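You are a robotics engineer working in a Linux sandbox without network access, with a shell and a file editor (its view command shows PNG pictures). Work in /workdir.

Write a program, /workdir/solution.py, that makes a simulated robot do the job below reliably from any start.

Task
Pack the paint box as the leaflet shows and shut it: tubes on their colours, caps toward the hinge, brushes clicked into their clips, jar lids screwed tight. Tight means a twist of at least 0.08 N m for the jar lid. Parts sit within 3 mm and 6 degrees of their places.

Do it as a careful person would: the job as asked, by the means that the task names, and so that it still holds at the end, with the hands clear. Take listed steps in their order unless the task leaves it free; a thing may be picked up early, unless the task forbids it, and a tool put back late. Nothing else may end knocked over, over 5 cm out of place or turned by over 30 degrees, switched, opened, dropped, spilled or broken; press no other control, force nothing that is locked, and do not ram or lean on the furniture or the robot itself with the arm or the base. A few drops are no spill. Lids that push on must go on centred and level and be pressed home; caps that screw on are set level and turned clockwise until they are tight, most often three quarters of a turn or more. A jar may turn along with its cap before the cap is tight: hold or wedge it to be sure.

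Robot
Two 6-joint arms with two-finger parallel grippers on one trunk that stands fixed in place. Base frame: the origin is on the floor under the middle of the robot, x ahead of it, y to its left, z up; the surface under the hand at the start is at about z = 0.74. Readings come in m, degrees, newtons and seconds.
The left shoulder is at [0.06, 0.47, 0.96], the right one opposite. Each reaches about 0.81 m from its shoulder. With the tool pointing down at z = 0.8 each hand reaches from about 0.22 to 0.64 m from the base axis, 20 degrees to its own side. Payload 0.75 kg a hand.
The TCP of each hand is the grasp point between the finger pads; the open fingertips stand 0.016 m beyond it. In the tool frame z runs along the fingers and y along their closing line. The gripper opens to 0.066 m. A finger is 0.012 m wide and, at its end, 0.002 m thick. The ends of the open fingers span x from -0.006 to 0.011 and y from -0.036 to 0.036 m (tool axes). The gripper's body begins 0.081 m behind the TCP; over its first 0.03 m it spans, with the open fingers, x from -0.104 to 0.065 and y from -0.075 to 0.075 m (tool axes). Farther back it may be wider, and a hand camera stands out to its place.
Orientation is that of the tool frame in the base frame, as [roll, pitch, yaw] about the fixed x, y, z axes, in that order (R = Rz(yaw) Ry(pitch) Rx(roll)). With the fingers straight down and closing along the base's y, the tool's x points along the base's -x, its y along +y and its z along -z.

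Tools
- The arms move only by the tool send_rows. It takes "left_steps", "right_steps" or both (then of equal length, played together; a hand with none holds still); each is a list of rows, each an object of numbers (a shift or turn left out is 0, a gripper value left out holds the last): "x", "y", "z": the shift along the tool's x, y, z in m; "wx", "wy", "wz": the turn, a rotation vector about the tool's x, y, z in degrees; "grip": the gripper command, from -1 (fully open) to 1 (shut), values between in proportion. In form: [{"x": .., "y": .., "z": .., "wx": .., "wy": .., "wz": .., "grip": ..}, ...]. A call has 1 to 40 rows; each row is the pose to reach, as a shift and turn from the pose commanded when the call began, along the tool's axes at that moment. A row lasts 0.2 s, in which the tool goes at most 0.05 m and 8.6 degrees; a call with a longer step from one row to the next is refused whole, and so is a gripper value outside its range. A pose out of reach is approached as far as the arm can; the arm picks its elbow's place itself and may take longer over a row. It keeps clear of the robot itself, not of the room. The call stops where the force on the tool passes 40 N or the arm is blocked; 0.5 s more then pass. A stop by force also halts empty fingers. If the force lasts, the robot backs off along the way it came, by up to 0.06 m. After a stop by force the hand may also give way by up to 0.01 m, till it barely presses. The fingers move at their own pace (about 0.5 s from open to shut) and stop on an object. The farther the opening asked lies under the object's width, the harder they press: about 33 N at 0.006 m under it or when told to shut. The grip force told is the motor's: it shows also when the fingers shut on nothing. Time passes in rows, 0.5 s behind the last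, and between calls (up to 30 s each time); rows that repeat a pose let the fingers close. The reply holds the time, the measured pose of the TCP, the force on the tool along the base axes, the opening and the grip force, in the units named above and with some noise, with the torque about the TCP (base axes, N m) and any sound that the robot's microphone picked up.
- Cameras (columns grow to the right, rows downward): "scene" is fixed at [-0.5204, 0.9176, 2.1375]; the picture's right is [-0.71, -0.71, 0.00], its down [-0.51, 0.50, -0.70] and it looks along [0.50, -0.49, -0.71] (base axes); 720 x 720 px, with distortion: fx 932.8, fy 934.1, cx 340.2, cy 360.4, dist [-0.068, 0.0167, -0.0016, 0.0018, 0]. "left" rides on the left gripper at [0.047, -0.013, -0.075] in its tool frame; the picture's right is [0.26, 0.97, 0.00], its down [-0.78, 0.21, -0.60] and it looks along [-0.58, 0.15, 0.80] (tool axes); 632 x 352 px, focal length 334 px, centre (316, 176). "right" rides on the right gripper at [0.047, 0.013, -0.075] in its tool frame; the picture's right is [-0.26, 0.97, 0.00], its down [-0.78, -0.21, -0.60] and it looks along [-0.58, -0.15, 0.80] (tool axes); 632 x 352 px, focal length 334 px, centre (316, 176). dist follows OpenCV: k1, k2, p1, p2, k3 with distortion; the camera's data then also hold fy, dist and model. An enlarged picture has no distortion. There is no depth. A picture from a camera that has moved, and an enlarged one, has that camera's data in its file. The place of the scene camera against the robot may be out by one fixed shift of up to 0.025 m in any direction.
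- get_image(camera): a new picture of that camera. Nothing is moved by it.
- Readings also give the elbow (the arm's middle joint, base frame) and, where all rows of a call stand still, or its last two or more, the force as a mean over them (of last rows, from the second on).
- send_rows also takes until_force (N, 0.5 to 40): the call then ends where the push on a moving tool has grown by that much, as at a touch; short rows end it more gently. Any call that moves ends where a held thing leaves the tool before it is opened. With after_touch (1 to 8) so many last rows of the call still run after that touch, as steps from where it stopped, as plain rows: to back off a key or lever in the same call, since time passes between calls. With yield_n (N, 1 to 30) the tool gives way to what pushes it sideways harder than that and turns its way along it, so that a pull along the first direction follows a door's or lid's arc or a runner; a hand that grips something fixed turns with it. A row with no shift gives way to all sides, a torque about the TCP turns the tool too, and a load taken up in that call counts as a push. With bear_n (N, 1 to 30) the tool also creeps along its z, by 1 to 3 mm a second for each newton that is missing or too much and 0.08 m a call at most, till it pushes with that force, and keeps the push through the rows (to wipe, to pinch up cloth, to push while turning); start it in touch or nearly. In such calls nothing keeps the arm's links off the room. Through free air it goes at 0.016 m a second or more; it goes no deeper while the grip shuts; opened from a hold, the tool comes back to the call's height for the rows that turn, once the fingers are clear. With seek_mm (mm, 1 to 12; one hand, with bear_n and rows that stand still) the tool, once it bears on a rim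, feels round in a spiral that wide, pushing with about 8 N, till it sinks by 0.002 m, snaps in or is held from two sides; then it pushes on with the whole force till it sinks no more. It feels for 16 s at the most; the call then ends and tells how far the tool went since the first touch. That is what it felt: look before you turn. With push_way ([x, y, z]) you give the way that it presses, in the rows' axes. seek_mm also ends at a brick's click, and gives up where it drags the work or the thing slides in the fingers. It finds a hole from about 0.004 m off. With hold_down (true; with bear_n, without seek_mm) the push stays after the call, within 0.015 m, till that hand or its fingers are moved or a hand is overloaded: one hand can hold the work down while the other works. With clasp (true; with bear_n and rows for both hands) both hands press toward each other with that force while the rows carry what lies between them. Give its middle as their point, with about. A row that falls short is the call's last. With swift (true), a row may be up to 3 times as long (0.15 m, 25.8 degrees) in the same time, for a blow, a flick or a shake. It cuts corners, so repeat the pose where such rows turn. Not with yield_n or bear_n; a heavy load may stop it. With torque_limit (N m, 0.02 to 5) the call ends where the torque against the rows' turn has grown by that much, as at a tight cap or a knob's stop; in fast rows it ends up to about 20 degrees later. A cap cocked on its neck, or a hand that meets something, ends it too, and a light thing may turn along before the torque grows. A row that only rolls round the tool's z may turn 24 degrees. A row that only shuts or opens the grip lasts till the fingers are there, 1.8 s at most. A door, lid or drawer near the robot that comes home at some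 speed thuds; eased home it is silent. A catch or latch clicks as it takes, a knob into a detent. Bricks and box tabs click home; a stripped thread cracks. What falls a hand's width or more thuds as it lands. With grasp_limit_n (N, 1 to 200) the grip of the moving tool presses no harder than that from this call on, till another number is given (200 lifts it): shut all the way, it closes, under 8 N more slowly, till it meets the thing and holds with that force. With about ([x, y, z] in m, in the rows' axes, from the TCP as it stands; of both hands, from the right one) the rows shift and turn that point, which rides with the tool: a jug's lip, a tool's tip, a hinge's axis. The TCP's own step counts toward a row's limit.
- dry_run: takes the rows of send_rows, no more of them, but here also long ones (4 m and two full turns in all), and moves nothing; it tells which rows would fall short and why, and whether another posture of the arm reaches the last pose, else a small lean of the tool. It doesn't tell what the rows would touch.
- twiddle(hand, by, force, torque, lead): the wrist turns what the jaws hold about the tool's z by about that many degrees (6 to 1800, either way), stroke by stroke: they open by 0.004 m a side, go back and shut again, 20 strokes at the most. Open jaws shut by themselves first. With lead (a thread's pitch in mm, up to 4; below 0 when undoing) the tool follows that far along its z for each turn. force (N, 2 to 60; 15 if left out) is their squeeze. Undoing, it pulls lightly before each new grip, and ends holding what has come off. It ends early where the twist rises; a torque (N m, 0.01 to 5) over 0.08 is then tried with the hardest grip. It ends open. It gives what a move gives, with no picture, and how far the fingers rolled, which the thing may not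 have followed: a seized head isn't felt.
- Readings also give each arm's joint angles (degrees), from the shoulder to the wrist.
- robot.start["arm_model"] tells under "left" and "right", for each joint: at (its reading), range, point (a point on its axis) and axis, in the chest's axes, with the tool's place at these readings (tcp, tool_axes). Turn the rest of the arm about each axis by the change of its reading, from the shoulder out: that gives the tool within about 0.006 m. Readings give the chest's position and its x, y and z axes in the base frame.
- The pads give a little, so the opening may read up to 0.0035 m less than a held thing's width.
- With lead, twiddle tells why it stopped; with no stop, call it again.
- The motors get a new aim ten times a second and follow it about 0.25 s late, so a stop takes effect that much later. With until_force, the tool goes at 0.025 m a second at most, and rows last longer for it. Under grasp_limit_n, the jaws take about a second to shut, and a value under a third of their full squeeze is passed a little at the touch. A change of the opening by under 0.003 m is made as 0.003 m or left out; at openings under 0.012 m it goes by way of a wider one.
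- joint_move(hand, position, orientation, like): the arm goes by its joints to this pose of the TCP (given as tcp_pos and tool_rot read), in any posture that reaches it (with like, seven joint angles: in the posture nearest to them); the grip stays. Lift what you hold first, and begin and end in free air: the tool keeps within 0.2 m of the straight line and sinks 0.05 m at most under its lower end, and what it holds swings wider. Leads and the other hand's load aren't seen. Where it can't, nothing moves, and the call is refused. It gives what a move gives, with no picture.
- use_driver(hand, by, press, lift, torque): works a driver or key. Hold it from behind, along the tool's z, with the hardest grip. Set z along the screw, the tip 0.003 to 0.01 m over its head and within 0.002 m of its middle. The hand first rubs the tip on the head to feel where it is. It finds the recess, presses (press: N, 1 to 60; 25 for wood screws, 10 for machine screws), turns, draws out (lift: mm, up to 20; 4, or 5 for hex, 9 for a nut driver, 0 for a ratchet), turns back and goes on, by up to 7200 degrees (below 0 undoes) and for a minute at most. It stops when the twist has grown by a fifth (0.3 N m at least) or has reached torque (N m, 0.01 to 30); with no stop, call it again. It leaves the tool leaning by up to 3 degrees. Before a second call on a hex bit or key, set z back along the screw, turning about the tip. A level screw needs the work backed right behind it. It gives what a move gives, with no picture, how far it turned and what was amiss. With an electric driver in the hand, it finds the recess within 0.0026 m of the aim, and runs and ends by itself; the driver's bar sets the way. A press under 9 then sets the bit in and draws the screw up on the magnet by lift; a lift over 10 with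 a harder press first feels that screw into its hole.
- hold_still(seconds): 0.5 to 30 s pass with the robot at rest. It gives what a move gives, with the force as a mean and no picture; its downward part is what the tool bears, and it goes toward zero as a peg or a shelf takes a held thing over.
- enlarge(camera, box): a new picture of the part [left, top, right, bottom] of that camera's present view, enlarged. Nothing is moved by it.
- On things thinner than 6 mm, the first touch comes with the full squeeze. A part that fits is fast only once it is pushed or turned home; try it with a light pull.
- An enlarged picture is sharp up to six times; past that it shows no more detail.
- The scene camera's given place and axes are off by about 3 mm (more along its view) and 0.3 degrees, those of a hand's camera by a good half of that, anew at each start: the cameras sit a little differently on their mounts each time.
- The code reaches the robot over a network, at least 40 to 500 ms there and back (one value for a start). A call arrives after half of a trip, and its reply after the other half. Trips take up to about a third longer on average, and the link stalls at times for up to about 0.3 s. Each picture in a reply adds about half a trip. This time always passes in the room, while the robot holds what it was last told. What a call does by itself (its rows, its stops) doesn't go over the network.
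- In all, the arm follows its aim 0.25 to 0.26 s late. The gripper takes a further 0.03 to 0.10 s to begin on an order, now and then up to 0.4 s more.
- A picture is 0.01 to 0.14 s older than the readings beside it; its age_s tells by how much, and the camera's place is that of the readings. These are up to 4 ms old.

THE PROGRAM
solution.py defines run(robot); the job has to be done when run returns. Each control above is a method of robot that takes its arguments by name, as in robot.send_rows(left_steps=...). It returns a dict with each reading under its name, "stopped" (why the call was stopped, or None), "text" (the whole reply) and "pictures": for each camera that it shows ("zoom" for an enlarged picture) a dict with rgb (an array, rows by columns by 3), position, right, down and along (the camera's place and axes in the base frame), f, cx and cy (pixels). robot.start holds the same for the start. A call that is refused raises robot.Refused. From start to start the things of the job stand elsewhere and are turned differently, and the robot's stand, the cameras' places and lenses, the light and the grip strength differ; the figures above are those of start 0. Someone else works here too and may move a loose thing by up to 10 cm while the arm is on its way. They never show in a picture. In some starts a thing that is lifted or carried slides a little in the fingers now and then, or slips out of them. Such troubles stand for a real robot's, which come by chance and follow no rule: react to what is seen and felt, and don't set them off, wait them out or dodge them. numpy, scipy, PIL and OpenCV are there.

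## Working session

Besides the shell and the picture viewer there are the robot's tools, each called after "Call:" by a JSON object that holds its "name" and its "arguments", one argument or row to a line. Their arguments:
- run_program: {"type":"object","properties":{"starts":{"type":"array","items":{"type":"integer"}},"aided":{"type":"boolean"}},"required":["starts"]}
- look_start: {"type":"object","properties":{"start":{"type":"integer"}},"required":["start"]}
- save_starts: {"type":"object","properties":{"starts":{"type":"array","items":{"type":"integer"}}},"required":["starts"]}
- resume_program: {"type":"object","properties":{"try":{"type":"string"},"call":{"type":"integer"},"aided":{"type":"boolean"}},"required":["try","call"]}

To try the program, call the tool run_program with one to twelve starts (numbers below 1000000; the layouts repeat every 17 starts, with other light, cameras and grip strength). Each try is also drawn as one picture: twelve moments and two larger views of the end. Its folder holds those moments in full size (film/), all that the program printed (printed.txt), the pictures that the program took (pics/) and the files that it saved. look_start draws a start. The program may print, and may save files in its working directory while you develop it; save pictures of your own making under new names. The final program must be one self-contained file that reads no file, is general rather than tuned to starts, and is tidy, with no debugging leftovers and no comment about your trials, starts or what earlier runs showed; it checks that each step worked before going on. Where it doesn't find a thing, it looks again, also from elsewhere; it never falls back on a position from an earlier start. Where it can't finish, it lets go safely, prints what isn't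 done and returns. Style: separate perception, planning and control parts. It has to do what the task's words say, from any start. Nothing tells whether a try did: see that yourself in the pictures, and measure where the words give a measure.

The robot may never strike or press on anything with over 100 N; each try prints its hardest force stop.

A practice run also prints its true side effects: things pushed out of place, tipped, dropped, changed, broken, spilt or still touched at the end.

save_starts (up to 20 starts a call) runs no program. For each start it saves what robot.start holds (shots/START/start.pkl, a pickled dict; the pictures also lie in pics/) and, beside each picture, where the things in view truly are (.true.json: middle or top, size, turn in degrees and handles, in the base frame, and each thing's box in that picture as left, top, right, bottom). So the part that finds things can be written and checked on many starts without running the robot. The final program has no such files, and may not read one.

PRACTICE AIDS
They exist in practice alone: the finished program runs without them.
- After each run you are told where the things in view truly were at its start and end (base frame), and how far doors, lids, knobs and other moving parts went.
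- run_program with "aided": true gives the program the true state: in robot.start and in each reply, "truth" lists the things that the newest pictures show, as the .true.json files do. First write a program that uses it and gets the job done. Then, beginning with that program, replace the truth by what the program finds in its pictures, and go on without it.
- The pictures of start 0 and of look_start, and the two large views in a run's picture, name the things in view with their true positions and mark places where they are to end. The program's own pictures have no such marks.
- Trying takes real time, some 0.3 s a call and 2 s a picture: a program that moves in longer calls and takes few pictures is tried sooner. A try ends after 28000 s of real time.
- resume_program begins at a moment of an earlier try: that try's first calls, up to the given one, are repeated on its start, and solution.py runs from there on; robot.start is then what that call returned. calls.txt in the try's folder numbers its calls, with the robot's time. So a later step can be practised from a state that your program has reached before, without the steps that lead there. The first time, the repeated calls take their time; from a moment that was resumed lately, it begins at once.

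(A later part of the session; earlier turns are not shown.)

Call:
{"name": "run_program", "arguments": {
  "starts": [48,35,39,50,37,43,45,42,40,44,41,38],
  "aided": true
}}

```text
start 48: the program ran to its end; ended at 2614 s after 1947 calls; force stops 0; side effects: none; picture: runs/042_start48/film.png
truly, at the start (base frame, m): paint box middle [0.523, 0.049, 0.758], turned 9.0 degrees; white paint tube middle [0.433, 0.314, 0.749], turned -47.0 degrees; yellow paint tube middle [0.421, 0.417, 0.749], turned -62.0 degrees; orange paint tube middle [0.548, 0.412, 0.749], turned -2.0 degrees; red paint tube middle [0.318, 0.266, 0.749], turned -91.0 degrees; purple paint tube middle [0.322, 0.394, 0.749], turned -7.0 degrees; blue paint tube middle [0.576, 0.258, 0.749], turned 48.0 degrees; green paint tube middle [0.508, 0.536, 0.749], turned -74.0 degrees; wax jar middle [0.265, -0.326, 0.758], turned 134.0 degrees; wax jar middle [0.655, -0.219, 0.758], turned 136.0 degrees; tack tin middle [0.634, -0.145, 0.759], turned 87.0 degrees; red paint brush middle [0.456, -0.217, 0.756], turned 11.0 degrees; blue paint brush middle [0.443, -0.151, 0.756], turned 11.0 degrees; black paint brush middle [0.45, -0.184, 0.757], turned 11.0 degrees; jar lid middle [0.327, -0.327, 0.745], turned 62.0 degrees; jar lid middle [0.276, -0.207, 0.745], turned 174.0 degrees
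truly, at the end (base frame, m): paint box middle [0.348, 0.065, 0.758], turned -87.0 degrees; white paint tube middle [0.609, 0.462, 0.749], turned 31.0 degrees; yellow paint tube middle [0.421, 0.417, 0.749], turned -62.0 degrees; orange paint tube middle [0.548, 0.412, 0.749], turned -2.0 degrees; red paint tube middle [0.318, 0.266, 0.749], turned -91.0 degrees; purple paint tube middle [0.322, 0.394, 0.749], turned -7.0 degrees; blue paint tube middle [0.635, 0.273, 0.749], turned 14.0 degrees; green paint tube middle [0.508, 0.536, 0.749], turned -74.0 degrees; red paint brush middle [0.456, -0.217, 0.756], turned 11.0 degrees; blue paint brush middle [0.443, -0.151, 0.756], turned 11.0 degrees; black paint brush middle [0.45, -0.184, 0.757], turned 11.0 degrees; paint box lid middle [0.517, 0.073, 0.879], turned to 105.0 degrees (shut 0.0, open 105.0); brush rest middle [0.45, -0.184, 0.748], turned -79.0 degrees
truly, parts that move: paint box lid turns from 0 (shut) to 105 (open) degrees: 105 at the start, 105 to 105 on the way, 105 at the end
solution.py:1822: RuntimeWarning: Mean of empty slice.
  cost += ((poses[-1][1, 3] - 35) / 22) ** 2 + np.maximum(45 - rooms[1:, 0], 0).mean() / 2
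  ret = ret.dtype.type(ret / rcount)
CAPPED
calls 1947 pics 814 real 3465 cpu 461 sim 2613.7

start 35: the program ran to its end; ended at 1437 s after 700 calls; force stops 0; side effects: none; picture: runs/042_start35/film.png
truly, at the start (base frame, m): paint box middle [0.458, -0.034, 0.758], turned -91.0 degrees; white paint tube middle [0.454, 0.2, 0.749], turned 114.0 degrees; yellow paint tube middle [0.374, 0.326, 0.749], turned -65.0 degrees; orange paint tube middle [0.65, 0.211, 0.749], turned -82.0 degrees; red paint tube middle [0.31, 0.172, 0.749], turned 110.0 degrees; purple paint tube middle [0.266, 0.345, 0.749], turned -173.0 degrees; blue paint tube middle [0.565, 0.317, 0.749], turned 6.0 degrees; green paint tube middle [0.413, 0.438, 0.749], turned 150.0 degrees; wax jar middle [0.521, -0.437, 0.758], turned -165.0 degrees; wax jar middle [0.636, -0.438, 0.758], turned -164.0 degrees; tack tin middle [0.628, -0.279, 0.759], turned 94.0 degrees; red paint brush middle [0.359, -0.293, 0.756], turned 2.0 degrees; blue paint brush middle [0.357, -0.226, 0.756], turned 2.0 degrees; black paint brush middle [0.358, -0.26, 0.757], turned 2.0 degrees; jar lid middle [0.57, -0.34, 0.745], turned -37.0 degrees; jar lid middle [0.385, -0.472, 0.745], turned -45.0 degrees
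truly, at the end (base frame, m): paint box middle [0.362, 0.02, 0.758], turned -94.0 degrees; white paint tube middle [0.33, 0.146, 0.757], turned -94.0 degrees; yellow paint tube middle [0.328, 0.115, 0.757], turned -94.0 degrees; orange paint tube middle [0.324, 0.082, 0.757], turned -95.0 degrees; red paint tube middle [0.322, 0.049, 0.757], turned -94.0 degrees; purple paint tube middle [0.32, 0.016, 0.757], turned -94.0 degrees; blue paint tube middle [0.319, -0.017, 0.757], turned -94.0 degrees; green paint tube middle [0.317, -0.051, 0.757], turned -94.0 degrees; red paint brush middle [0.4, 0.045, 0.765], turned -94.0 degrees; blue paint brush middle [0.427, 0.043, 0.766], turned -94.0 degrees; black paint brush middle [0.454, 0.041, 0.766], turned -94.0 degrees
The paint box is packed and shut.
calls 700 pics 180 real 1999 cpu 162 sim 1436.1

start 39: the program ran to its end; ended at 1358 s after 706 calls; force stops 0; side effects: none; picture: runs/042_start39/film.png
truly, at the start (base frame, m): paint box middle [0.577, 0.017, 0.758], turned 1.0 degrees; white paint tube middle [0.412, 0.216, 0.749], turned 100.0 degrees; yellow paint tube middle [0.282, 0.181, 0.749], turned 171.0 degrees; orange paint tube middle [0.572, 0.386, 0.749], turned 87.0 degrees; red paint tube middle [0.369, 0.29, 0.749], turned -59.0 degrees; purple paint tube middle [0.481, 0.502, 0.749], turned 37.0 degrees; blue paint tube middle [0.573, 0.249, 0.749], turned -110.0 degrees; green paint tube middle [0.373, 0.39, 0.749], turned -52.0 degrees; wax jar middle [0.353, -0.377, 0.758], turned 18.0 degrees; wax jar middle [0.514, -0.483, 0.758], turned 159.0 degrees; tack tin middle [0.539, -0.358, 0.759], turned 46.0 degrees; red paint brush middle [0.369, -0.254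, 0.756], turned -6.0 degrees; blue paint brush middle [0.376, -0.187, 0.756], turned -6.0 degrees; black paint brush middle [0.373, -0.221, 0.757], turned -6.0 degrees; jar lid middle [0.44, -0.521, 0.745], turned 172.0 degrees; jar lid middle [0.519, -0.285, 0.745], turned -13.0 degrees
truly, at the end (base frame, m): paint box middle [0.363, 0.049, 0.758], turned -87.0 degrees; white paint tube middle [0.318, 0.171, 0.757], turned -87.0 degrees; yellow paint tube middle [0.317, 0.138, 0.757], turned -87.0 degrees; orange paint tube middle [0.32, 0.107, 0.757], turned -88.0 degrees; red paint tube middle [0.322, 0.072, 0.757], turned -87.0 degrees; purple paint tube middle [0.323, 0.039, 0.757], turned -88.0 degrees; blue paint tube middle [0.324, 0.008, 0.757], turned -87.0 degrees; green paint tube middle [0.325, -0.025, 0.757], turned -88.0 degrees; wax jar middle [0.312, -0.071, 0.766], turned -89.0 degrees; wax jar middle [0.365, -0.069, 0.766], turned 92.0 degrees; red paint brush middle [0.399, 0.077, 0.765], turned -87.0 degrees; blue paint brush middle [0.426, 0.078, 0.766], turned -88.0 degrees; black paint brush middle [0.452, 0.08, 0.766], turned -87.0 degrees; jar lid middle [0.365, -0.069, 0.782], turned 84.0 degrees; jar lid middle [0.312, -0.071, 0.782], turned -102.0 degrees
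truly, parts that move: paint box lid turns from 0 (shut) to 105 (open) degrees: 105 at the start, 105 to 105 on the way, 105 at the end
The paint box is packed and shut.
calls 706 pics 181 real 1939 cpu 167 sim 1357.2

start 50: the program ran to its end; ended at 1882 s after 901 calls; force stops 1, the hardest at 40 N; side effects: none; picture: runs/042_start50/film.png
truly, at the start (base frame, m): paint box middle [0.407, -0.025, 0.758], turned 178.0 degrees; white paint tube middle [0.292, 0.309, 0.749], turned 78.0 degrees; yellow paint tube middle [0.262, 0.241, 0.749], turned -84.0 degrees; orange paint tube middle [0.453, 0.309, 0.749], turned -80.0 degrees; red paint tube middle [0.269, 0.164, 0.749], turned 131.0 degrees; purple paint tube middle [0.277, 0.414, 0.749], turned 43.0 degrees; blue paint tube middle [0.413, 0.19, 0.749], turned 9.0 degrees; green paint tube middle [0.601, 0.396, 0.749], turned -58.0 degrees; wax jar middle [0.255, -0.36, 0.758], turned -21.0 degrees; wax jar middle [0.487, -0.33, 0.758], turned 17.0 degrees; tack tin middle [0.518, -0.505, 0.759], turned 7.0 degrees; red paint brush middle [0.352, -0.277, 0.756], turned 4.0 degrees; blue paint brush middle [0.347, -0.21, 0.756], turned 4.0 degrees; black paint brush middle [0.349, -0.244, 0.757], turned 4.0 degrees; jar lid middle [0.257, -0.533, 0.745], turned 153.0 degrees; jar lid middle [0.348, -0.454, 0.745], turned 29.0 degrees
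truly, at the end (base frame, m): paint box middle [0.36, 0.018, 0.758], turned -89.0 degrees; white paint tube middle [0.318, 0.14, 0.757], turned -89.0 degrees; yellow paint tube middle [0.317, 0.108, 0.757], turned -88.0 degrees; orange paint tube middle [0.319, 0.076, 0.757], turned -89.0 degrees; red paint tube middle [0.319, 0.043, 0.757], turned -88.0 degrees; purple paint tube middle [0.321, 0.01, 0.757], turned -89.0 degrees; blue paint tube middle [0.322, -0.023, 0.757], turned -89.0 degrees; green paint tube middle [0.322, -0.055, 0.757], turned -89.0 degrees; red paint brush middle [0.397, 0.046, 0.765], turned -89.0 degrees; blue paint brush middle [0.424, 0.047, 0.766], turned -89.0 degrees; black paint brush middle [0.451, 0.047, 0.766], turned -89.0 degrees
The paint box is packed and shut.
calls 901 pics 229 real 2545 cpu 287 sim 1881.7

start 37: the program ran to its end; ended at 1482 s after 760 calls; force stops 0; side effects: none; picture: runs/042_start37/film.png
truly, at the start (base frame, m): paint box middle [0.561, -0.004, 0.758], turned -173.0 degrees; white paint tube middle [0.458, 0.234, 0.749], turned 89.0 degrees; yellow paint tube middle [0.554, 0.323, 0.749], turned -40.0 degrees; orange paint tube middle [0.596, 0.493, 0.749], turned -97.0 degrees; red paint tube middle [0.314, -0.095, 0.749], turned 165.0 degrees; purple paint tube middle [0.41, 0.369, 0.749], turned 103.0 degrees; blue paint tube middle [0.308, 0.095, 0.749], turned -151.0 degrees; green paint tube middle [0.331, 0.276, 0.749], turned -134.0 degrees; wax jar middle [0.485, -0.438, 0.758], turned -57.0 degrees; wax jar middle [0.549, -0.436, 0.758], turned 127.0 degrees; tack tin middle [0.293, -0.447, 0.759], turned -173.0 degrees; red paint brush middle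 [0.422, -0.303, 0.756], turned 8.0 degrees; blue paint brush middle [0.413, -0.236, 0.756], turned 8.0 degrees; black paint brush middle [0.418, -0.269, 0.757], turned 8.0 degrees; jar lid middle [0.585, -0.326, 0.745], turned 90.0 degrees; jar lid middle [0.266, -0.325, 0.745], turned -40.0 degrees
truly, at the end (base frame, m): paint box middle [0.356, 0.039, 0.758], turned -92.0 degrees; white paint tube middle [0.321, 0.165, 0.757], turned -93.0 degrees; yellow paint tube middle [0.318, 0.133, 0.757], turned -92.0 degrees; orange paint tube middle [0.317, 0.099, 0.757], turned -92.0 degrees; red paint tube middle [0.317, 0.066, 0.757], turned -92.0 degrees; purple paint tube middle [0.315, 0.033, 0.757], turned -92.0 degrees; blue paint tube middle [0.316, 0.0, 0.757], turned -92.0 degrees; green paint tube middle [0.313, -0.032, 0.757], turned -93.0 degrees; red paint brush middle [0.394, 0.064, 0.765], turned -93.0 degrees; blue paint brush middle [0.421, 0.063, 0.766], turned -92.0 degrees; black paint brush middle [0.448, 0.062, 0.766], turned -92.0 degrees
truly, parts that move: paint box lid turns from 0 (shut) to 105 (open) degrees: 105 at the start, 105 to 105 on the way, 105 at the end
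The paint box is packed and shut.
calls 760 pics 207 real 2033 cpu 183 sim 1481.6

start 43: the program ran to its end; ended at 59 s after 22 calls; force stops 0; side effects: none; picture: runs/042_start43/film.png
truly, at the start (base frame, m): paint box middle [0.544, 0.07, 0.758], turned 87.0 degrees; white paint tube middle [0.653, 0.32, 0.749], turned 78.0 degrees; yellow paint tube middle [0.374, 0.274, 0.749], turned 82.0 degrees; orange paint tube middle [0.536, 0.319, 0.749], turned 125.0 degrees; red paint tube middle [0.55, 0.517, 0.749], turned -119.0 degrees; purple paint tube middle [0.367, 0.511, 0.749], turned 135.0 degrees; blue paint tube middle [0.372, 0.356, 0.749], turned 96.0 degrees; green paint tube middle [0.506, 0.427, 0.749], turned 96.0 degrees; wax jar middle [0.324, -0.18, 0.758], turned 148.0 degrees; wax jar middle [0.59, -0.365, 0.758], turned 107.0 degrees; tack tin middle [0.368, -0.316, 0.759], turned 117.0 degrees; red paint brush middle [0.492, -0.252, 0.756], turned -8.0 degrees; blue paint brush middle [0.502, -0.186, 0.756], turned -8.0 degrees; black paint brush middle [0.497, -0.219, 0.757], turned -8.0 degrees; jar lid middle [0.348, -0.248, 0.745], turned 91.0 degrees; jar lid middle [0.363, -0.397, 0.745], turned 45.0 degrees
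truly, at the end (base frame, m): paint box middle [0.544, 0.07, 0.758], turned 87.0 degrees; white paint tube middle [0.653, 0.32, 0.749], turned 78.0 degrees; yellow paint tube middle [0.374, 0.274, 0.749], turned 82.0 degrees; orange paint tube middle [0.536, 0.319, 0.749], turned 125.0 degrees; red paint tube middle [0.55, 0.517, 0.749], turned -119.0 degrees; purple paint tube middle [0.367, 0.511, 0.749], turned 135.0 degrees; blue paint tube middle [0.372, 0.356, 0.749], turned 96.0 degrees; green paint tube middle [0.506, 0.427, 0.749], turned 96.0 degrees; wax jar middle [0.324, -0.18, 0.758], turned 148.0 degrees; wax jar middle [0.59, -0.365, 0.758], turned 107.0 degrees; tack tin middle [0.368, -0.316, 0.759], turned 117.0 degrees; red paint brush middle [0.492, -0.252, 0.756], turned -8.0 degrees; blue paint brush middle [0.502, -0.186, 0.756], turned -8.0 degrees; black paint brush middle [0.497, -0.219, 0.757], turned -8.0 degrees; jar lid middle [0.348, -0.248, 0.745], turned 91.0 degrees; jar lid middle [0.363, -0.397, 0.745], turned 45.0 degrees
Not done: the box was not found, so nothing is packed.
calls 22 pics 3 real 85 cpu 13 sim 58.6

start 45: the program ran to its end; ended at 1282 s after 612 calls; force stops 0; side effects: none; picture: runs/042_start45/film.png
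truly, at the start (base frame, m): paint box middle [0.449, 0.127, 0.758], turned -89.0 degrees; white paint tube middle [0.42, 0.483, 0.749], turned 83.0 degrees; yellow paint tube middle [0.263, 0.429, 0.749], turned -90.0 degrees; orange paint tube middle [0.461, 0.353, 0.749], turned 169.0 degrees; red paint tube middle [0.33, 0.359, 0.749], turned -119.0 degrees; purple paint tube middle [0.282, 0.598, 0.749], turned 167.0 degrees; blue paint tube middle [0.291, 0.494, 0.749], turned 91.0 degrees; green paint tube middle [0.519, 0.429, 0.749], turned -4.0 degrees; wax jar middle [0.332, -0.314, 0.758], turned -159.0 degrees; wax jar middle [0.494, -0.344, 0.758], turned 71.0 degrees; tack tin middle [0.451, -0.258, 0.759], turned 113.0 degrees; red paint brush middle [0.349, -0.166, 0.756], turned -19.0 degrees; blue paint brush middle [0.37, -0.102, 0.756], turned -19.0 degrees; black paint brush middle [0.36, -0.134, 0.757], turned -19.0 degrees; jar lid middle [0.511, -0.185, 0.745], turned 126.0 degrees; brush rest middle [0.36, -0.134, 0.748], turned -109.0 degrees
truly, at the end (base frame, m): paint box middle [0.353, 0.122, 0.758], turned -90.0 degrees; white paint tube middle [0.312, 0.247, 0.757], turned -90.0 degrees; yellow paint tube middle [0.311, 0.214, 0.757], turned -89.0 degrees; orange paint tube middle [0.312, 0.18, 0.757], turned -89.0 degrees; red paint tube middle [0.312, 0.147, 0.757], turned -89.0 degrees; purple paint tube middle [0.313, 0.116, 0.757], turned -89.0 degrees; blue paint tube middle [0.314, 0.081, 0.757], turned -89.0 degrees; green paint tube middle [0.314, 0.048, 0.757], turned -90.0 degrees; red paint brush middle [0.39, 0.149, 0.765], turned -90.0 degrees; blue paint brush middle [0.417, 0.149, 0.766], turned -90.0 degrees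; black paint brush middle [0.444, 0.149, 0.767], turned -90.0 degrees
truly, parts that move: paint box lid turns from 0 (shut) to 105 (open) degrees: 105 at the start, 105 to 105 on the way, 105 at the end
The paint box is packed and shut.
calls 612 pics 167 real 1848 cpu 150 sim 1281.9

start 42: the program ran to its end; ended at 1209 s after 631 calls; force stops 0; side effects: none; picture: runs/042_start42/film.png
truly, at the start (base frame, m): paint box middle [0.58, -0.046, 0.758], turned 88.0 degrees; white paint tube middle [0.722, 0.221, 0.749], turned -164.0 degrees; yellow paint tube middle [0.61, 0.17, 0.749], turned 74.0 degrees; orange paint tube middle [0.534, 0.252, 0.749], turned 105.0 degrees; red paint tube middle [0.461, 0.178, 0.749], turned -67.0 degrees; purple paint tube middle [0.411, 0.293, 0.749], turned 21.0 degrees; blue paint tube middle [0.618, 0.398, 0.749], turned 66.0 degrees; green paint tube middle [0.401, 0.509, 0.749], turned 5.0 degrees; wax jar middle [0.557, -0.399, 0.758], turned 11.0 degrees; wax jar middle [0.563, -0.577, 0.758], turned 100.0 degrees; tack tin middle [0.657, -0.386, 0.759], turned 111.0 degrees; red paint brush middle [0.522, -0.332, 0.756], turned -1.0 degrees; blue paint brush middle [0.524, -0.265, 0.756], turned -1.0 degrees; black paint brush middle [0.523, -0.299, 0.757], turned -1.0 degrees; jar lid middle [0.506, -0.481, 0.745], turned 149.0 degrees; jar lid middle [0.403, -0.544, 0.745], turned 32.0 degrees
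truly, at the end (base frame, m): paint box middle [0.434, 0.036, 0.758], turned -88.0 degrees; white paint tube middle [0.391, 0.159, 0.757], turned -89.0 degrees; yellow paint tube middle [0.393, 0.126, 0.757], turned -89.0 degrees; orange paint tube middle [0.392, 0.094, 0.757], turned -88.0 degrees; red paint tube middle [0.395, 0.061, 0.757], turned -89.0 degrees; purple paint tube middle [0.396, 0.027, 0.757], turned -89.0 degrees; blue paint tube middle [0.397, -0.005, 0.757], turned -89.0 degrees; green paint tube middle [0.396, -0.037, 0.757], turned -89.0 degrees; wax jar middle [0.382, -0.082, 0.766], turned -88.0 degrees; wax jar middle [0.563, -0.577, 0.758], turned 100.0 degrees; tack tin middle [0.504, -0.079, 0.767], turned 92.0 degrees; red paint brush middle [0.471, 0.064, 0.765], turned -88.0 degrees; blue paint brush middle [0.498, 0.064, 0.766], turned -88.0 degrees; black paint brush middle [0.525, 0.065, 0.766], turned -88.0 degrees; jar lid middle [0.506, -0.481, 0.745], turned 149.0 degrees; jar lid middle [0.403, -0.544, 0.745], turned 32.0 degrees
CAPPED
calls 631 pics 202 real 1714 cpu 181 sim 1208.4

start 40: the program ran to its end; ended at 1568 s after 891 calls; force stops 3, the hardest at 40 N; side effects: none; picture: runs/042_start40/film.png
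truly, at the start (base frame, m): paint box middle [0.526, -0.043, 0.758], turned 91.0 degrees; white paint tube middle [0.485, 0.179, 0.749], turned 145.0 degrees; yellow paint tube middle [0.268, 0.076, 0.749], turned 176.0 degrees; orange paint tube middle [0.679, 0.295, 0.749], turned 105.0 degrees; red paint tube middle [0.317, 0.188, 0.749], turned 111.0 degrees; purple paint tube middle [0.406, 0.473, 0.749], turned 7.0 degrees; blue paint tube middle [0.492, 0.297, 0.749], turned -136.0 degrees; green paint tube middle [0.335, 0.346, 0.749], turned -71.0 degrees; wax jar middle [0.386, -0.562, 0.758], turned 105.0 degrees; wax jar middle [0.513, -0.474, 0.758], turned -96.0 degrees; tack tin middle [0.511, -0.403, 0.759], turned -52.0 degrees; red paint brush middle [0.515, -0.321, 0.756], turned -10.0 degrees; blue paint brush middle [0.526, -0.255, 0.756], turned -10.0 degrees; black paint brush middle [0.521, -0.288, 0.757], turned -10.0 degrees; jar lid middle [0.279, -0.157, 0.745], turned -76.0 degrees; jar lid middle [0.37, -0.348, 0.745], turned -89.0 degrees
truly, at the end (base frame, m): paint box middle [0.362, 0.034, 0.758], turned -94.0 degrees; white paint tube middle [0.33, 0.16, 0.757], turned -93.0 degrees; yellow paint tube middle [0.328, 0.128, 0.757], turned -94.0 degrees; orange paint tube middle [0.326, 0.095, 0.757], turned -94.0 degrees; red paint tube middle [0.324, 0.063, 0.757], turned -94.0 degrees; purple paint tube middle [0.322, 0.031, 0.757], turned -94.0 degrees; blue paint tube middle [0.319, -0.003, 0.757], turned -94.0 degrees; green paint tube middle [0.318, -0.036, 0.757], turned -94.0 degrees; red paint brush middle [0.401, 0.059, 0.765], turned -94.0 degrees; blue paint brush middle [0.428, 0.057, 0.766], turned -94.0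 degrees; black paint brush middle [0.455, 0.055, 0.766], turned -94.0 degrees
The paint box is packed and shut.
calls 891 pics 229 real 2217 cpu 206 sim 1568.2

start 44: the program ran to its end; ended at 1457 s after 769 calls; force stops 0; side effects: none; picture: runs/042_start44/film.png
truly, at the start (base frame, m): paint box middle [0.522, 0.027, 0.758], turned 104.0 degrees; white paint tube middle [0.495, 0.259, 0.749], turned 100.0 degrees; yellow paint tube middle [0.373, 0.236, 0.749], turned 79.0 degrees; orange paint tube middle [0.421, 0.396, 0.749], turned 87.0 degrees; red paint tube middle [0.292, 0.337, 0.749], turned -173.0 degrees; purple paint tube middle [0.337, 0.518, 0.749], turned -100.0 degrees; blue paint tube middle [0.618, 0.337, 0.749], turned -140.0 degrees; green paint tube middle [0.5, 0.498, 0.749], turned 146.0 degrees; wax jar middle [0.294, -0.081, 0.758], turned 111.0 degrees; wax jar middle [0.332, -0.142, 0.758], turned -13.0 degrees; tack tin middle [0.364, -0.413, 0.759], turned -77.0 degrees; red paint brush middle [0.441, -0.27, 0.756], turned 5.0 degrees; blue paint brush middle [0.435, -0.204, 0.756], turned 5.0 degrees; black paint brush middle [0.438, -0.237, 0.757], turned 5.0 degrees; jar lid middle [0.444, -0.357, 0.745], turned 160.0 degrees; jar lid middle [0.563, -0.358, 0.745], turned 113.0 degrees
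truly, at the end (base frame, m): paint box middle [0.357, 0.066, 0.758], turned -89.0 degrees; white paint tube middle [0.316, 0.19, 0.757], turned -89.0 degrees; yellow paint tube middle [0.317, 0.158, 0.757], turned -89.0 degrees; orange paint tube middle [0.318, 0.125, 0.757], turned -90.0 degrees; red paint tube middle [0.318, 0.091, 0.757], turned -90.0 degrees; purple paint tube middle [0.318, 0.058, 0.757], turned -89.0 degrees; blue paint tube middle [0.319, 0.025, 0.757], turned -89.0 degrees; green paint tube middle [0.319, -0.008, 0.757], turned -89.0 degrees; red paint brush middle [0.394, 0.093, 0.765], turned -89.0 degrees; blue paint brush middle [0.421, 0.094, 0.766], turned -89.0 degrees; black paint brush middle [0.448, 0.094, 0.766], turned -89.0 degrees
The paint box is packed and shut.
calls 769 pics 213 real 2092 cpu 206 sim 1456.8

start 41: the program ran to its end; ended at 51 s after 21 calls; force stops 0; side effects: none; picture: runs/042_start41/film.png
truly, at the start (base frame, m): paint box middle [0.514, -0.067, 0.758], turned -90.0 degrees; white paint tube middle [0.635, 0.151, 0.749], turned 118.0 degrees; yellow paint tube middle [0.429, 0.19, 0.749], turned 4.0 degrees; orange paint tube middle [0.619, 0.343, 0.749], turned 110.0 degrees; red paint tube middle [0.324, -0.134, 0.749], turned 159.0 degrees; purple paint tube middle [0.535, 0.441, 0.749], turned 137.0 degrees; blue paint tube middle [0.519, 0.245, 0.749], turned -113.0 degrees; green paint tube middle [0.403, 0.441, 0.749], turned 34.0 degrees; wax jar middle [0.323, -0.239, 0.758], turned 3.0 degrees; wax jar middle [0.39, -0.592, 0.758], turned 98.0 degrees; tack tin middle [0.672, -0.498, 0.759], turned 177.0 degrees; red paint brush middle [0.441, -0.382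, 0.756], turned -19.0 degrees; blue paint brush middle [0.463, -0.318, 0.756], turned -19.0 degrees; black paint brush middle [0.452, -0.35, 0.757], turned -19.0 degrees; jar lid middle [0.518, -0.503, 0.745], turned 131.0 degrees; jar lid middle [0.651, -0.383, 0.745], turned -150.0 degrees
truly, at the end (base frame, m): paint box middle [0.514, -0.067, 0.758], turned -90.0 degrees; white paint tube middle [0.635, 0.151, 0.749], turned 118.0 degrees; yellow paint tube middle [0.429, 0.19, 0.749], turned 4.0 degrees; orange paint tube middle [0.619, 0.343, 0.749], turned 110.0 degrees; red paint tube middle [0.324, -0.134, 0.749], turned 159.0 degrees; purple paint tube middle [0.535, 0.441, 0.749], turned 137.0 degrees; blue paint tube middle [0.519, 0.245, 0.749], turned -113.0 degrees; green paint tube middle [0.403, 0.441, 0.749], turned 34.0 degrees; wax jar middle [0.323, -0.239, 0.758], turned 3.0 degrees; wax jar middle [0.39, -0.592, 0.758], turned 98.0 degrees; red paint brush middle [0.441, -0.382, 0.756], turned -19.0 degrees; blue paint brush middle [0.463, -0.318, 0.756], turned -19.0 degrees; black paint brush middle [0.452, -0.35, 0.757], turned -19.0 degrees; jar lid middle [0.651, -0.383, 0.745], turned -150.0 degrees; brush rest middle [0.452, -0.35, 0.748], turned -109.0 degrees
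Not done: the box was not found, so nothing is packed.
calls 21 pics 3 real 83 cpu 13 sim 51.4

start 38: the program ran to its end; ended at 2216 s after 973 calls; force stops 2, the hardest at 40 N; side effects: pochade cap1 on the floor; picture: runs/042_start38/film.png
truly, at the start (base frame, m): paint box middle [0.488, -0.078, 0.758], turned -82.0 degrees; white paint tube middle [0.229, -0.098, 0.749], turned -180.0 degrees; yellow paint tube middle [0.599, 0.217, 0.749], turned 34.0 degrees; orange paint tube middle [0.359, 0.414, 0.749], turned 138.0 degrees; red paint tube middle [0.511, 0.308, 0.749], turned 72.0 degrees; purple paint tube middle [0.31, 0.299, 0.749], turned 10.0 degrees; blue paint tube middle [0.437, 0.246, 0.749], turned -96.0 degrees; green paint tube middle [0.311, 0.205, 0.749], turned 107.0 degrees; wax jar middle [0.275, -0.214, 0.758], turned -125.0 degrees; wax jar middle [0.332, -0.528, 0.758], turned 18.0 degrees; tack tin middle [0.532, -0.324, 0.759], turned -134.0 degrees; red paint brush middle [0.364, -0.364, 0.756], turned -11.0 degrees; blue paint brush middle [0.376, -0.298, 0.756], turned -11.0 degrees; black paint brush middle [0.37, -0.331, 0.757], turned -11.0 degrees; jar lid middle [0.393, -0.443, 0.745], turned 143.0 degrees; jar lid middle [0.327, -0.457, 0.745], turned 82.0 degrees
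truly, at the end (base frame, m): paint box middle [0.351, -0.001, 0.758], turned -91.0 degrees; white paint tube middle [0.313, 0.122, 0.757], turned -93.0 degrees; yellow paint tube middle [0.312, 0.092, 0.757], turned -92.0 degrees; orange paint tube middle [0.312, 0.06, 0.757], turned -92.0 degrees; red paint tube middle [0.313, 0.026, 0.757], turned -91.0 degrees; purple paint tube middle [0.311, -0.007, 0.757], turned -91.0 degrees; blue paint tube middle [0.311, -0.039, 0.757], turned -91.0 degrees; green paint tube middle [0.309, -0.073, 0.757], turned -92.0 degrees; wax jar middle [0.292, -0.117, 0.766], turned 179.0 degrees; wax jar middle [0.346, -0.118, 0.766], turned -93.0 degrees; tack tin middle [0.415, -0.119, 0.767], turned -91.0 degrees; red paint brush middle [0.389, 0.025, 0.765], turned -91.0 degrees; blue paint brush middle [0.416, 0.025, 0.766], turned -91.0 degrees; black paint brush middle [0.443, 0.024, 0.766], turned -91.0 degrees; jar lid middle [0.346, -0.118, 0.782], turned 50.0 degrees; paint box lid middle [0.521, -0.004, 0.879], turned to 105.0 degrees (shut 0.0, open 105.0)
truly, parts that move: paint box lid turns from 0 (shut) to 105 (open) degrees: 105 at the start, 105 to 105 on the way, 105 at the end
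CAPPED
calls 973 pics 312 real 2651 cpu 278 sim 2215.8
```

```bash
cd /workdir; for r in runs/042_*; do echo "== $r"; grep PRINT $r/log.txt | cut -c1-140 | head -12; done
```

```text
== runs/042_start35
[46] PRINT Trying anew: the white tube is not where it was.
[427] PRINT Trying anew: stopped in row 7 (right hand): the held thing left the tool; the commanded pose is now the measured one.
[700] PRINT The paint box is packed and shut.
[700] PRINT calls 700 pics 180 real 1999 cpu 162 sim 1436.1
== runs/042_start37
[458] PRINT Trying anew: the tin is not to be found.
[760] PRINT The paint box is packed and shut.
[760] PRINT calls 760 pics 207 real 2033 cpu 183 sim 1481.6
== runs/042_start38
[321] PRINT Trying anew: the red brush lies otherwise than planned.
[665] PRINT Trying anew: the lid is not to be found.
[703] PRINT Trying anew: the lid is not to be found.
[742] PRINT Trying anew: the lid is not to be found.
[853] PRINT Trying anew: the lid is not to be found.
[892] PRINT Trying anew: the lid is not to be found.
[934] PRINT Trying anew: the lid is not where it was.
[973] PRINT Trying anew: the lid is not to be found.
[973] PRINT CAPPED
[973] PRINT calls 973 pics 312 real 2651 cpu 278 sim 2215.8
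== runs/042_start39
[40] PRINT Trying anew: the white tube is not where it was.
[706] PRINT The paint box is packed and shut.
[706] PRINT calls 706 pics 181 real 1939 cpu 167 sim 1357.2
== runs/042_start40
[120] PRINT Trying anew: stopped in row 4 (left hand): the force on the tool passed its limit at 40 N (the readings are from after the stop)
[891] PRINT The paint box is packed and shut.
[891] PRINT calls 891 pics 229 real 2217 cpu 206 sim 1568.2
== runs/042_start41
[5] PRINT Trying anew: the box is not to be seen.
[12] PRINT Trying anew: the box is not to be seen.
[19] PRINT Trying anew: the box is not to be seen.
[21] PRINT Not done: the box was not found, so nothing is packed.
[21] PRINT calls 21 pics 3 real 83 cpu 13 sim 51.4
== runs/042_start42
[348] PRINT Trying anew: the green tube lies otherwise than planned.
[613] PRINT Trying anew: there is no way to move the jar.
[616] PRINT Trying anew: there is no way to move the jar.
[619] PRINT Trying anew: there is no way to move the jar.
[622] PRINT Trying anew: there is no way to move the jar.
[625] PRINT Trying anew: there is no way to move the jar.
[628] PRINT Trying anew: there is no way to move the jar.
[631] PRINT Trying anew: there is no way to move the jar.
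[631] PRINT CAPPED
[631] PRINT calls 631 pics 202 real 1714 cpu 181 sim 1208.4
== runs/042_start43
[6] PRINT Trying anew: the box is not to be seen.
[13] PRINT Trying anew: the box is not to be seen.
[20] PRINT Trying anew: the box is not to be seen.
[22] PRINT Not done: the box was not found, so nothing is packed.
[22] PRINT calls 22 pics 3 real 85 cpu 13 sim 58.6
== runs/042_start44
[42] PRINT Trying anew: the white tube is not where it was.
[769] PRINT The paint box is packed and shut.
[769] PRINT calls 769 pics 213 real 2092 cpu 206 sim 1456.8
== runs/042_start45
[146] PRINT Trying anew: the red tube is not where it was.
[612] PRINT The paint box is packed and shut.
[612] PRINT calls 612 pics 167 real 1848 cpu 150 sim 1281.9
== runs/042_start48
[49] PRINT Trying anew: the white tube is not where it was.
[120] PRINT Trying anew: the hand has missed the box.
[724] PRINT Trying anew: the box doesn't come to hand.
[1325] PRINT Trying anew: the box doesn't come to hand.
[1944] PRINT Trying anew: the box doesn't come to hand.
[1947] PRINT CAPPED
[1947] PRINT calls 1947 pics 814 real 3465 cpu 461 sim 2613.7
== runs/042_start50
[55] PRINT Trying anew: the red tube is not where it was.
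[180] PRINT Trying anew: stopped in row 5 (left hand): the held thing left the tool; the commanded pose is now the measured one.
[373] PRINT Trying anew: the red brush lies otherwise than planned.
[901] PRINT The paint box is packed and shut.
[901] PRINT calls 901 pics 229 real 2545 cpu 287 sim 1881.7
```

```bash
cd /workdir && cat src/30_world.py | sed -n 1,300p
```

```text
class Calibration:
    """How the arms truly lie against their readings, learnt from pictures of the box, and the box's place.

    For each arm the state holds joint offsets, a shift of its base and an offset of its tool.
    """
    ARM = {"left": slice(0, 15), "right": slice(15, 30)}
    BOX = slice(30, 33)

    def __init__(self):
        self.state = np.zeros(33)
        self.spread = np.diag(np.square(([1.5] * 6 + [1, 1, 2] + [0.7] * 3 + [0.25] * 3) * 2 + [30, 30, 5]))
        self.mount = dict(MOUNT)

    @property
    def box(self):
        x, y, yaw = self.state[self.BOX]
        return level_pose(x, y, TABLE, yaw)

    def tool(self, side, joints, state=None):
        """The true pose of the tool at these read joints."""
        errors = (self.state if state is None else state)[self.ARM[side]]
        return shifted(tool_at(side, joints + errors[:6]), errors[6:9]) @ motion(errors[9:])

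    def joints(self, side, tool):
        """The read joints at which the tool truly has this pose."""
        errors = self.state[self.ARM[side]]
        joints = joints_at(side, shifted(tool @ inverse(motion(errors[9:])), -errors[6:9]))
        return joints - errors[:6]

    def put_box(self, frame, shift, angle):
        self.state[self.BOX] = *frame[:2, 3], yaw_of(frame)
        self.spread[self.BOX] = self.spread[:, self.BOX] = 0
        self.loosen_box(shift, angle)

    def loosen_box(self, shift, angle):
        self.spread[self.BOX, self.BOX] += np.diag(np.square([shift, shift, angle]))

    def rates(self, side, joints):
        """The box's pose in the tool frame, and how it changes with the state."""
        def seen(state):
            x, y, yaw = state[self.BOX]
            return inverse(self.tool(side, joints, state)) @ level_pose(x, y, TABLE, yaw)
        now, rates = seen(self.state), np.zeros((6, 33))
        for k in np.r_[self.ARM[side], self.BOX]:
            rates[:, k] = six_of(inverse(now) @ seen(self.state + 0.01 * np.eye(33)[k])) / 0.01
        return now, rates

    def noise(self, side, rates):
        at_tool = rates[:, self.ARM[side]][:, 9:]
        return at_tool @ spread_of([0.35] * 3 + [0.1] * 3) @ at_tool.T

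    def box_spread(self, side, joints):
        """The covariance, in the box's axes, of where that hand will see the box."""
        _, rates = self.rates(side, joints)
        return rates @ self.spread @ rates.T + self.noise(side, rates)

    def learn(self, side, joints, fit):
        """Takes in a sight of the box, unless it is at odds with what is known."""
        seen, before = inverse(self.tool(side, joints)) @ fit.pose, self.state
        for _ in range(3):
            expected, rates = self.rates(side, joints)
            surprise = six_of(inverse(expected) @ seen) + rates @ (self.state - before)
            weight = np.linalg.inv(rates @ self.spread @ rates.T + self.noise(side, rates) + 2 * fit.spread)
            gain = self.spread @ rates.T @ weight
            self.state = before + gain @ surprise
        if surprise @ weight @ surprise > 30:
            self.state = before
            return False
        self.spread = self.spread - gain @ rates @ self.spread
        self.spread = (self.spread + self.spread.T) / 2
        return True


class World:
    """What is known of the table and the things on it."""

    def __init__(self):
        self.calibration = Calibration()
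        self.box, self.rest = new_thing("box"), new_thing("rest")
        self.cover = COVER_OPEN
        self.tubes = [new_thing("tube", colour) for colour in TUBE_COLOURS]
        self.brushes = [new_thing("brush", colour) for colour in BRUSH_RADIUS]
        self.tin = new_thing("tin")
        self.jars = [new_thing("jar"), new_thing("jar")]
        self.lids = [new_thing("lid"), new_thing("lid")]
        self.parts = self.tubes + self.brushes + [self.tin] + self.jars + self.lids
        for tube, x in zip(self.tubes, SLOT_X):
            tube.seat = pose((x, -50.8, 17.5))
        for brush, y in zip(self.brushes, CLIP_Y):
            brush.seat = pose((-27, y, 21 + BRUSH_RADIUS[brush.colour]))
        for part, (x, y, _) in zip(self.jars + [self.tin], POCKETS):
            part.seat = pose((x, y, FLOOR + part.height))
        for lid, (x, y, _) in zip(self.lids, POCKETS):
            lid.seat = pose((x, y, LID_TIGHT + THREAD_LENGTH))
        self.clear = np.zeros(CELLS.shape[:2], bool)
        self.clutter = ~self.clear
        self.edge, self.sightings = 215.0, np.zeros((2, len(CELLS)))
        self.unseen = self.on_table(CELLS).astype(float)

    def on_table(self, points, margin=0.0):
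        """Whether points lie over the part of the table that the arms can work on, or within a margin of it."""
        x, y = points[..., 0], points[..., 1]
        return (x > self.edge - margin) & (x < max(730.0, self.edge + 440) + margin) & (np.abs(y) < 620 + margin)

    def note_table(self, shown, bare):
        """The table's near edge is the nearest row of cells in which a good share has shown its colour."""
        self.sightings += np.array([shown, bare])[..., np.abs(CELLS[0, :, 1]) < 600].sum(2)
        rows = ndimage.binary_opening(self.sightings[1] > 0.25 * self.sightings[0] + 10, np.ones(6))
        if rows.any():
            self.edge = CELLS[rows.argmax(), 0, 0]
        if self.sightings[0, max(rows.argmax() - 5, 0)] > 60:
            self.unseen[CELLS[..., 0] < self.edge + 10] = 0
        self.mark_clear(bare | (footprint_distance(OPEN_BOX, self.box.pose, CELLS) < 50))

    def put_box(self, frame):
        self.box.pose = frame
        for part in self.parts:
            if part.in_box is not None:
                part.pose = frame @ part.in_box

    def put(self, thing, frame, doubt=math.inf):
        """Notes a thing's pose (None: it is lost). What lies in the box moves with it from then on."""
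        thing.last = thing.last if thing.pose is None else thing.pose
        thing.pose, thing.doubt, thing.in_box = frame, doubt, None
        thing.packed &= frame is not None
        if frame is not None and (np.abs(apply(inverse(self.box.pose), frame[:3, 3])[:2]) < BOX_HALF).all():
            thing.in_box = inverse(self.box.pose) @ frame
        elif doubt < 15:
            near = footprint_distance(thing.shape, frame, CELLS) < 24
            self.unseen[near] = 0
            self.mark_clear(near)

    def put_in_hand(self, thing, frame):
        thing.pose, thing.doubt, thing.in_box, thing.packed, thing.strokes = frame, math.inf, None, False, 0

    def mark_clear(self, cells):
        """Clutter is what has never been seen to be bare table or to lie by a known thing."""
        self.clear |= cells
        self.clutter = ndimage.binary_opening(~self.clear & (CELLS[..., 0] > self.edge + 20), np.ones((7, 7)))

    def put_rest(self):
        """The rest lies under the brushes, with the middle one over its middle."""
        frames = np.array([brush.pose for brush in self.brushes if brush.doubt < 15])
        if len(frames) == 3 and all(norm(frames[:, :3, 3] - frames[:, :3, 3].mean(0)) < 45):
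            self.put(self.rest, level_pose(*frames[:, :2, 3].mean(0), TABLE, yaw_of(frames.sum(0))), 5)

    def places_beside(self, thing, level):
        """For a brush, the free notches of the rest beside another brush that lies on it."""
        lying = [brush.pose for brush in self.brushes if brush.pose is not None and brush.in_box is None]
        if thing.kind != "brush" or not lying:
            return []
        places = [levelled(lying[0] @ pose(Y * 33.3 * notch), level) for notch in (1, -1, 2, -2)]
        return [place for place in places if all(gap(place, other)[0] > 20 for other in lying)]

    def level_of(self, thing, frame):
        """The height of a thing's middle by what it lies on at that place; None if it is astray in the box."""
        place = apply(inverse(self.box.pose), frame[:3, 3])
        if (np.abs(place[:2]) < BOX_HALF).all():
            seated = norm((place - thing.seat[:3, 3])[:2]) < 7 and not (thing.kind in POCKETED and tilt_of(frame) > 10)
            lowest = thing.seat[2, 3] - THREAD_LENGTH * (thing.kind == "lid")
            return TABLE + np.clip(place[2], lowest, thing.seat[2, 3]) if seated else None
        on_rest = self.rest.pose is None or footprint_distance(REST, self.rest.pose, frame[:2, 3]) < 0
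        return TABLE + thing.height + REST_HEIGHT * (thing.kind == "brush" and on_rest)

    def with_box_at(self, frame):
        """A copy of the world in which the box stands elsewhere, and nothing lies there before it."""
        other = copy.copy(self)
        other.box, other.rest, *other.parts = map(copy.copy, [self.box, self.rest] + self.parts)
        other.put_box(frame)
        for part in other.known(other.rest):
            if part.in_box is None and footprint_distance(BOX, frame, part.pose[:2, 3]) < 25:
                part.pose = None
        return other

    def known(self, *skipped):
        return [thing for thing in [self.rest] + self.parts if thing.pose is not None and thing not in skipped]

    def twins_of(self, thing):
        return [other for other in self.known(thing) if (other.kind, other.colour) == (thing.kind, thing.colour)]

    def cousins_of(self, thing):
        """The parts that differ from a thing only by their colour."""
        return [other for other in self.parts if other.kind == thing.kind and other.colour != thing.colour]

    def bodies(self, *skipped):
        """The shape and pose of all that is known."""
        bodies = [(thing.shape, thing.pose) for thing in self.known(*skipped)]
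        if self.box.pose is not None:
            bodies.append((COVER, self.box.pose @ cover_at(self.cover)))
            if self.box not in skipped:
                bodies.append((BOX, self.box.pose))
        return bodies


def in_seat(thing):
    """Whether a thing has been seen in its seat: with room to spare at first, within bounds after many tries."""
    if thing.in_box is None or thing.doubt > 8:
        return False
    off = inverse(thing.seat) @ thing.in_box
    x, y, z = off[:3, 3]
    if thing.kind == "lid":
        return math.hypot(x, y) < 3 and z < 5
    distance, angle, tilt = (2.6, 4.5, 6) if thing.tries < 11 else (3.2, 6, 45)
    if thing.kind == "tube":
        y = np.clip(y + 0.25, *TUBE_PLAY)
        distance -= 0.5 * (thing.tries < 5 and not thing.packed)
    return math.hypot(x, y) < distance and z < 3 and abs(wrap(yaw_of(off), thing.period)) < angle and tilt_of(off) < tilt


def in_slot(thing):
    """Whether a thing is a tube that lies in its own slot, be it rolled to one side or tipped on to its flat end."""
    if thing.kind != "tube" or thing.in_box is None:
        return False
    off = inverse(thing.seat) @ thing.in_box
    return norm(off[:3, 3]) < 7 and abs(yaw_of(off)) < 10


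def is_cocked(thing):
    """Whether a thing is a lid that has slid to one side on its jar's neck, where it lies tilted."""
    if thing.kind != "lid" or thing.in_box is None:
        return False
    return 3 <= norm((thing.in_box - thing.seat)[:2, 3]) < 9 and thing.in_box[2, 3] > RIM


def over_jar(world, lid):
    """A lid's pose if it were level on its jar, which has a little play in its pocket."""
    off = np.clip(lid.in_box[:2, 3] - lid.seat[:2, 3], -0.6, 0.6)
    return world.box.pose @ level_pose(*(lid.seat[:2, 3] + off), lid.in_box[2, 3], yaw_of(lid.in_box))


class Eyes:
    """Takes pictures and keeps the world up to date from them."""

    def __init__(self, link, world):
        self.link, self.world, self.calibration = link, world, world.calibration
        self.masks, self.scene_shift = {}, np.zeros(3)
        self.sighting, self.hands_saw_box = None, False

    def robot_balls(self, side):
        return whole_arm_balls(side, self.link.joints(side), self.link.opening(side))

    def overview(self):
        picture = self.link.start["pictures"]["scene"]
        return View(picture, camera_of(picture))

    def share_hidden(self, side, joints):
        """How much of the table's middle an arm at these joints would hide from the fixed camera."""
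        view = self.overview()
        view.hide_balls(whole_arm_balls(side, joints, WIDE))
        return 1 - view.shows(grid(np.arange(260, 700, 30), np.arange(-210, 280, 30), (TABLE, TABLE + 120))).mean()

    def calibrate_mount(self, side):
        picture = self.link.picture(side)
        mount, agreement = fit_mount(picture, side, self.link.opening(side))
        self.calibration.mount[side] = mount if agreement > 0.5 else MOUNT[side]
        self.masks[side] = View(picture, self.calibration.mount[side])
        self.masks[side].hide_fingers(np.eye(4), WIDE)
        return agreement > 0.8

    def hand_view(self, side):
        tool = self.calibration.tool(side, self.link.joints(side))
        view = View(self.link.picture(side), tool @ self.calibration.mount[side])
        view.side, view.tool = side, tool
        view.hide_fingers(tool, self.link.opening(side))
        view.hide_balls(self.robot_balls(SIDES[side == "left"]))
        view.balance(self.world)
        return view

    def scene_view(self, middle, radius):
        """An enlarged picture, from the fixed camera, of the table round a place."""
        overview = self.overview()
        ring = np.array([(radius * math.cos(a), radius * math.sin(a), z) for a in np.arange(8) * np.pi / 4 for z in (0, 150)])
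        pixels = overview.project(ring + (*middle[:2], TABLE))
        size = min(np.ptp(pixels, axis=0).max(), overview.size.min())
        corner = np.clip((pixels.min(0) + pixels.max(0) - size) / 2, 0, overview.size - size)
        picture = self.link.enlarged("scene", np.r_[corner, corner + size])
        view = View(picture, shifted(camera_of(picture), self.scene_shift))
        for side in SIDES:
            view.hide_balls(self.robot_balls(side))
        view.balance(self.world)
        return view

    def spot_box(self, guess):
        """The box's pose as the fixed camera has it, sought ever farther from the guess; None if it isn't seen."""
        world = self.world
        shape = OPEN_BOX if world.cover else SHUT_BOX
        searches = [(level_pose(470, 0, TABLE, 0), 430, (270, 270, 180))]
        if guess is not None:
            searches[:0] = [(guess, 300, (0, 0, 0)), (guess, 300, (125, 125, 40))]
        view = None
        for frame, radius, reach in searches:
            if view is None or radius > 300:
                view = self.scene_view(frame[:3, 3], radius)
            if any(reach):
                model = dataclasses.replace(world.box, shape=shape)
                _, frame = match_colours(view, model, frame, reach, finer=1.5)
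                _, frame = match_colours(view, model, frame, (19, 19, 13), finer=0.5)
            contents = [(part.shape, frame @ part.in_box) for part in world.parts if part.in_box is not None]
```

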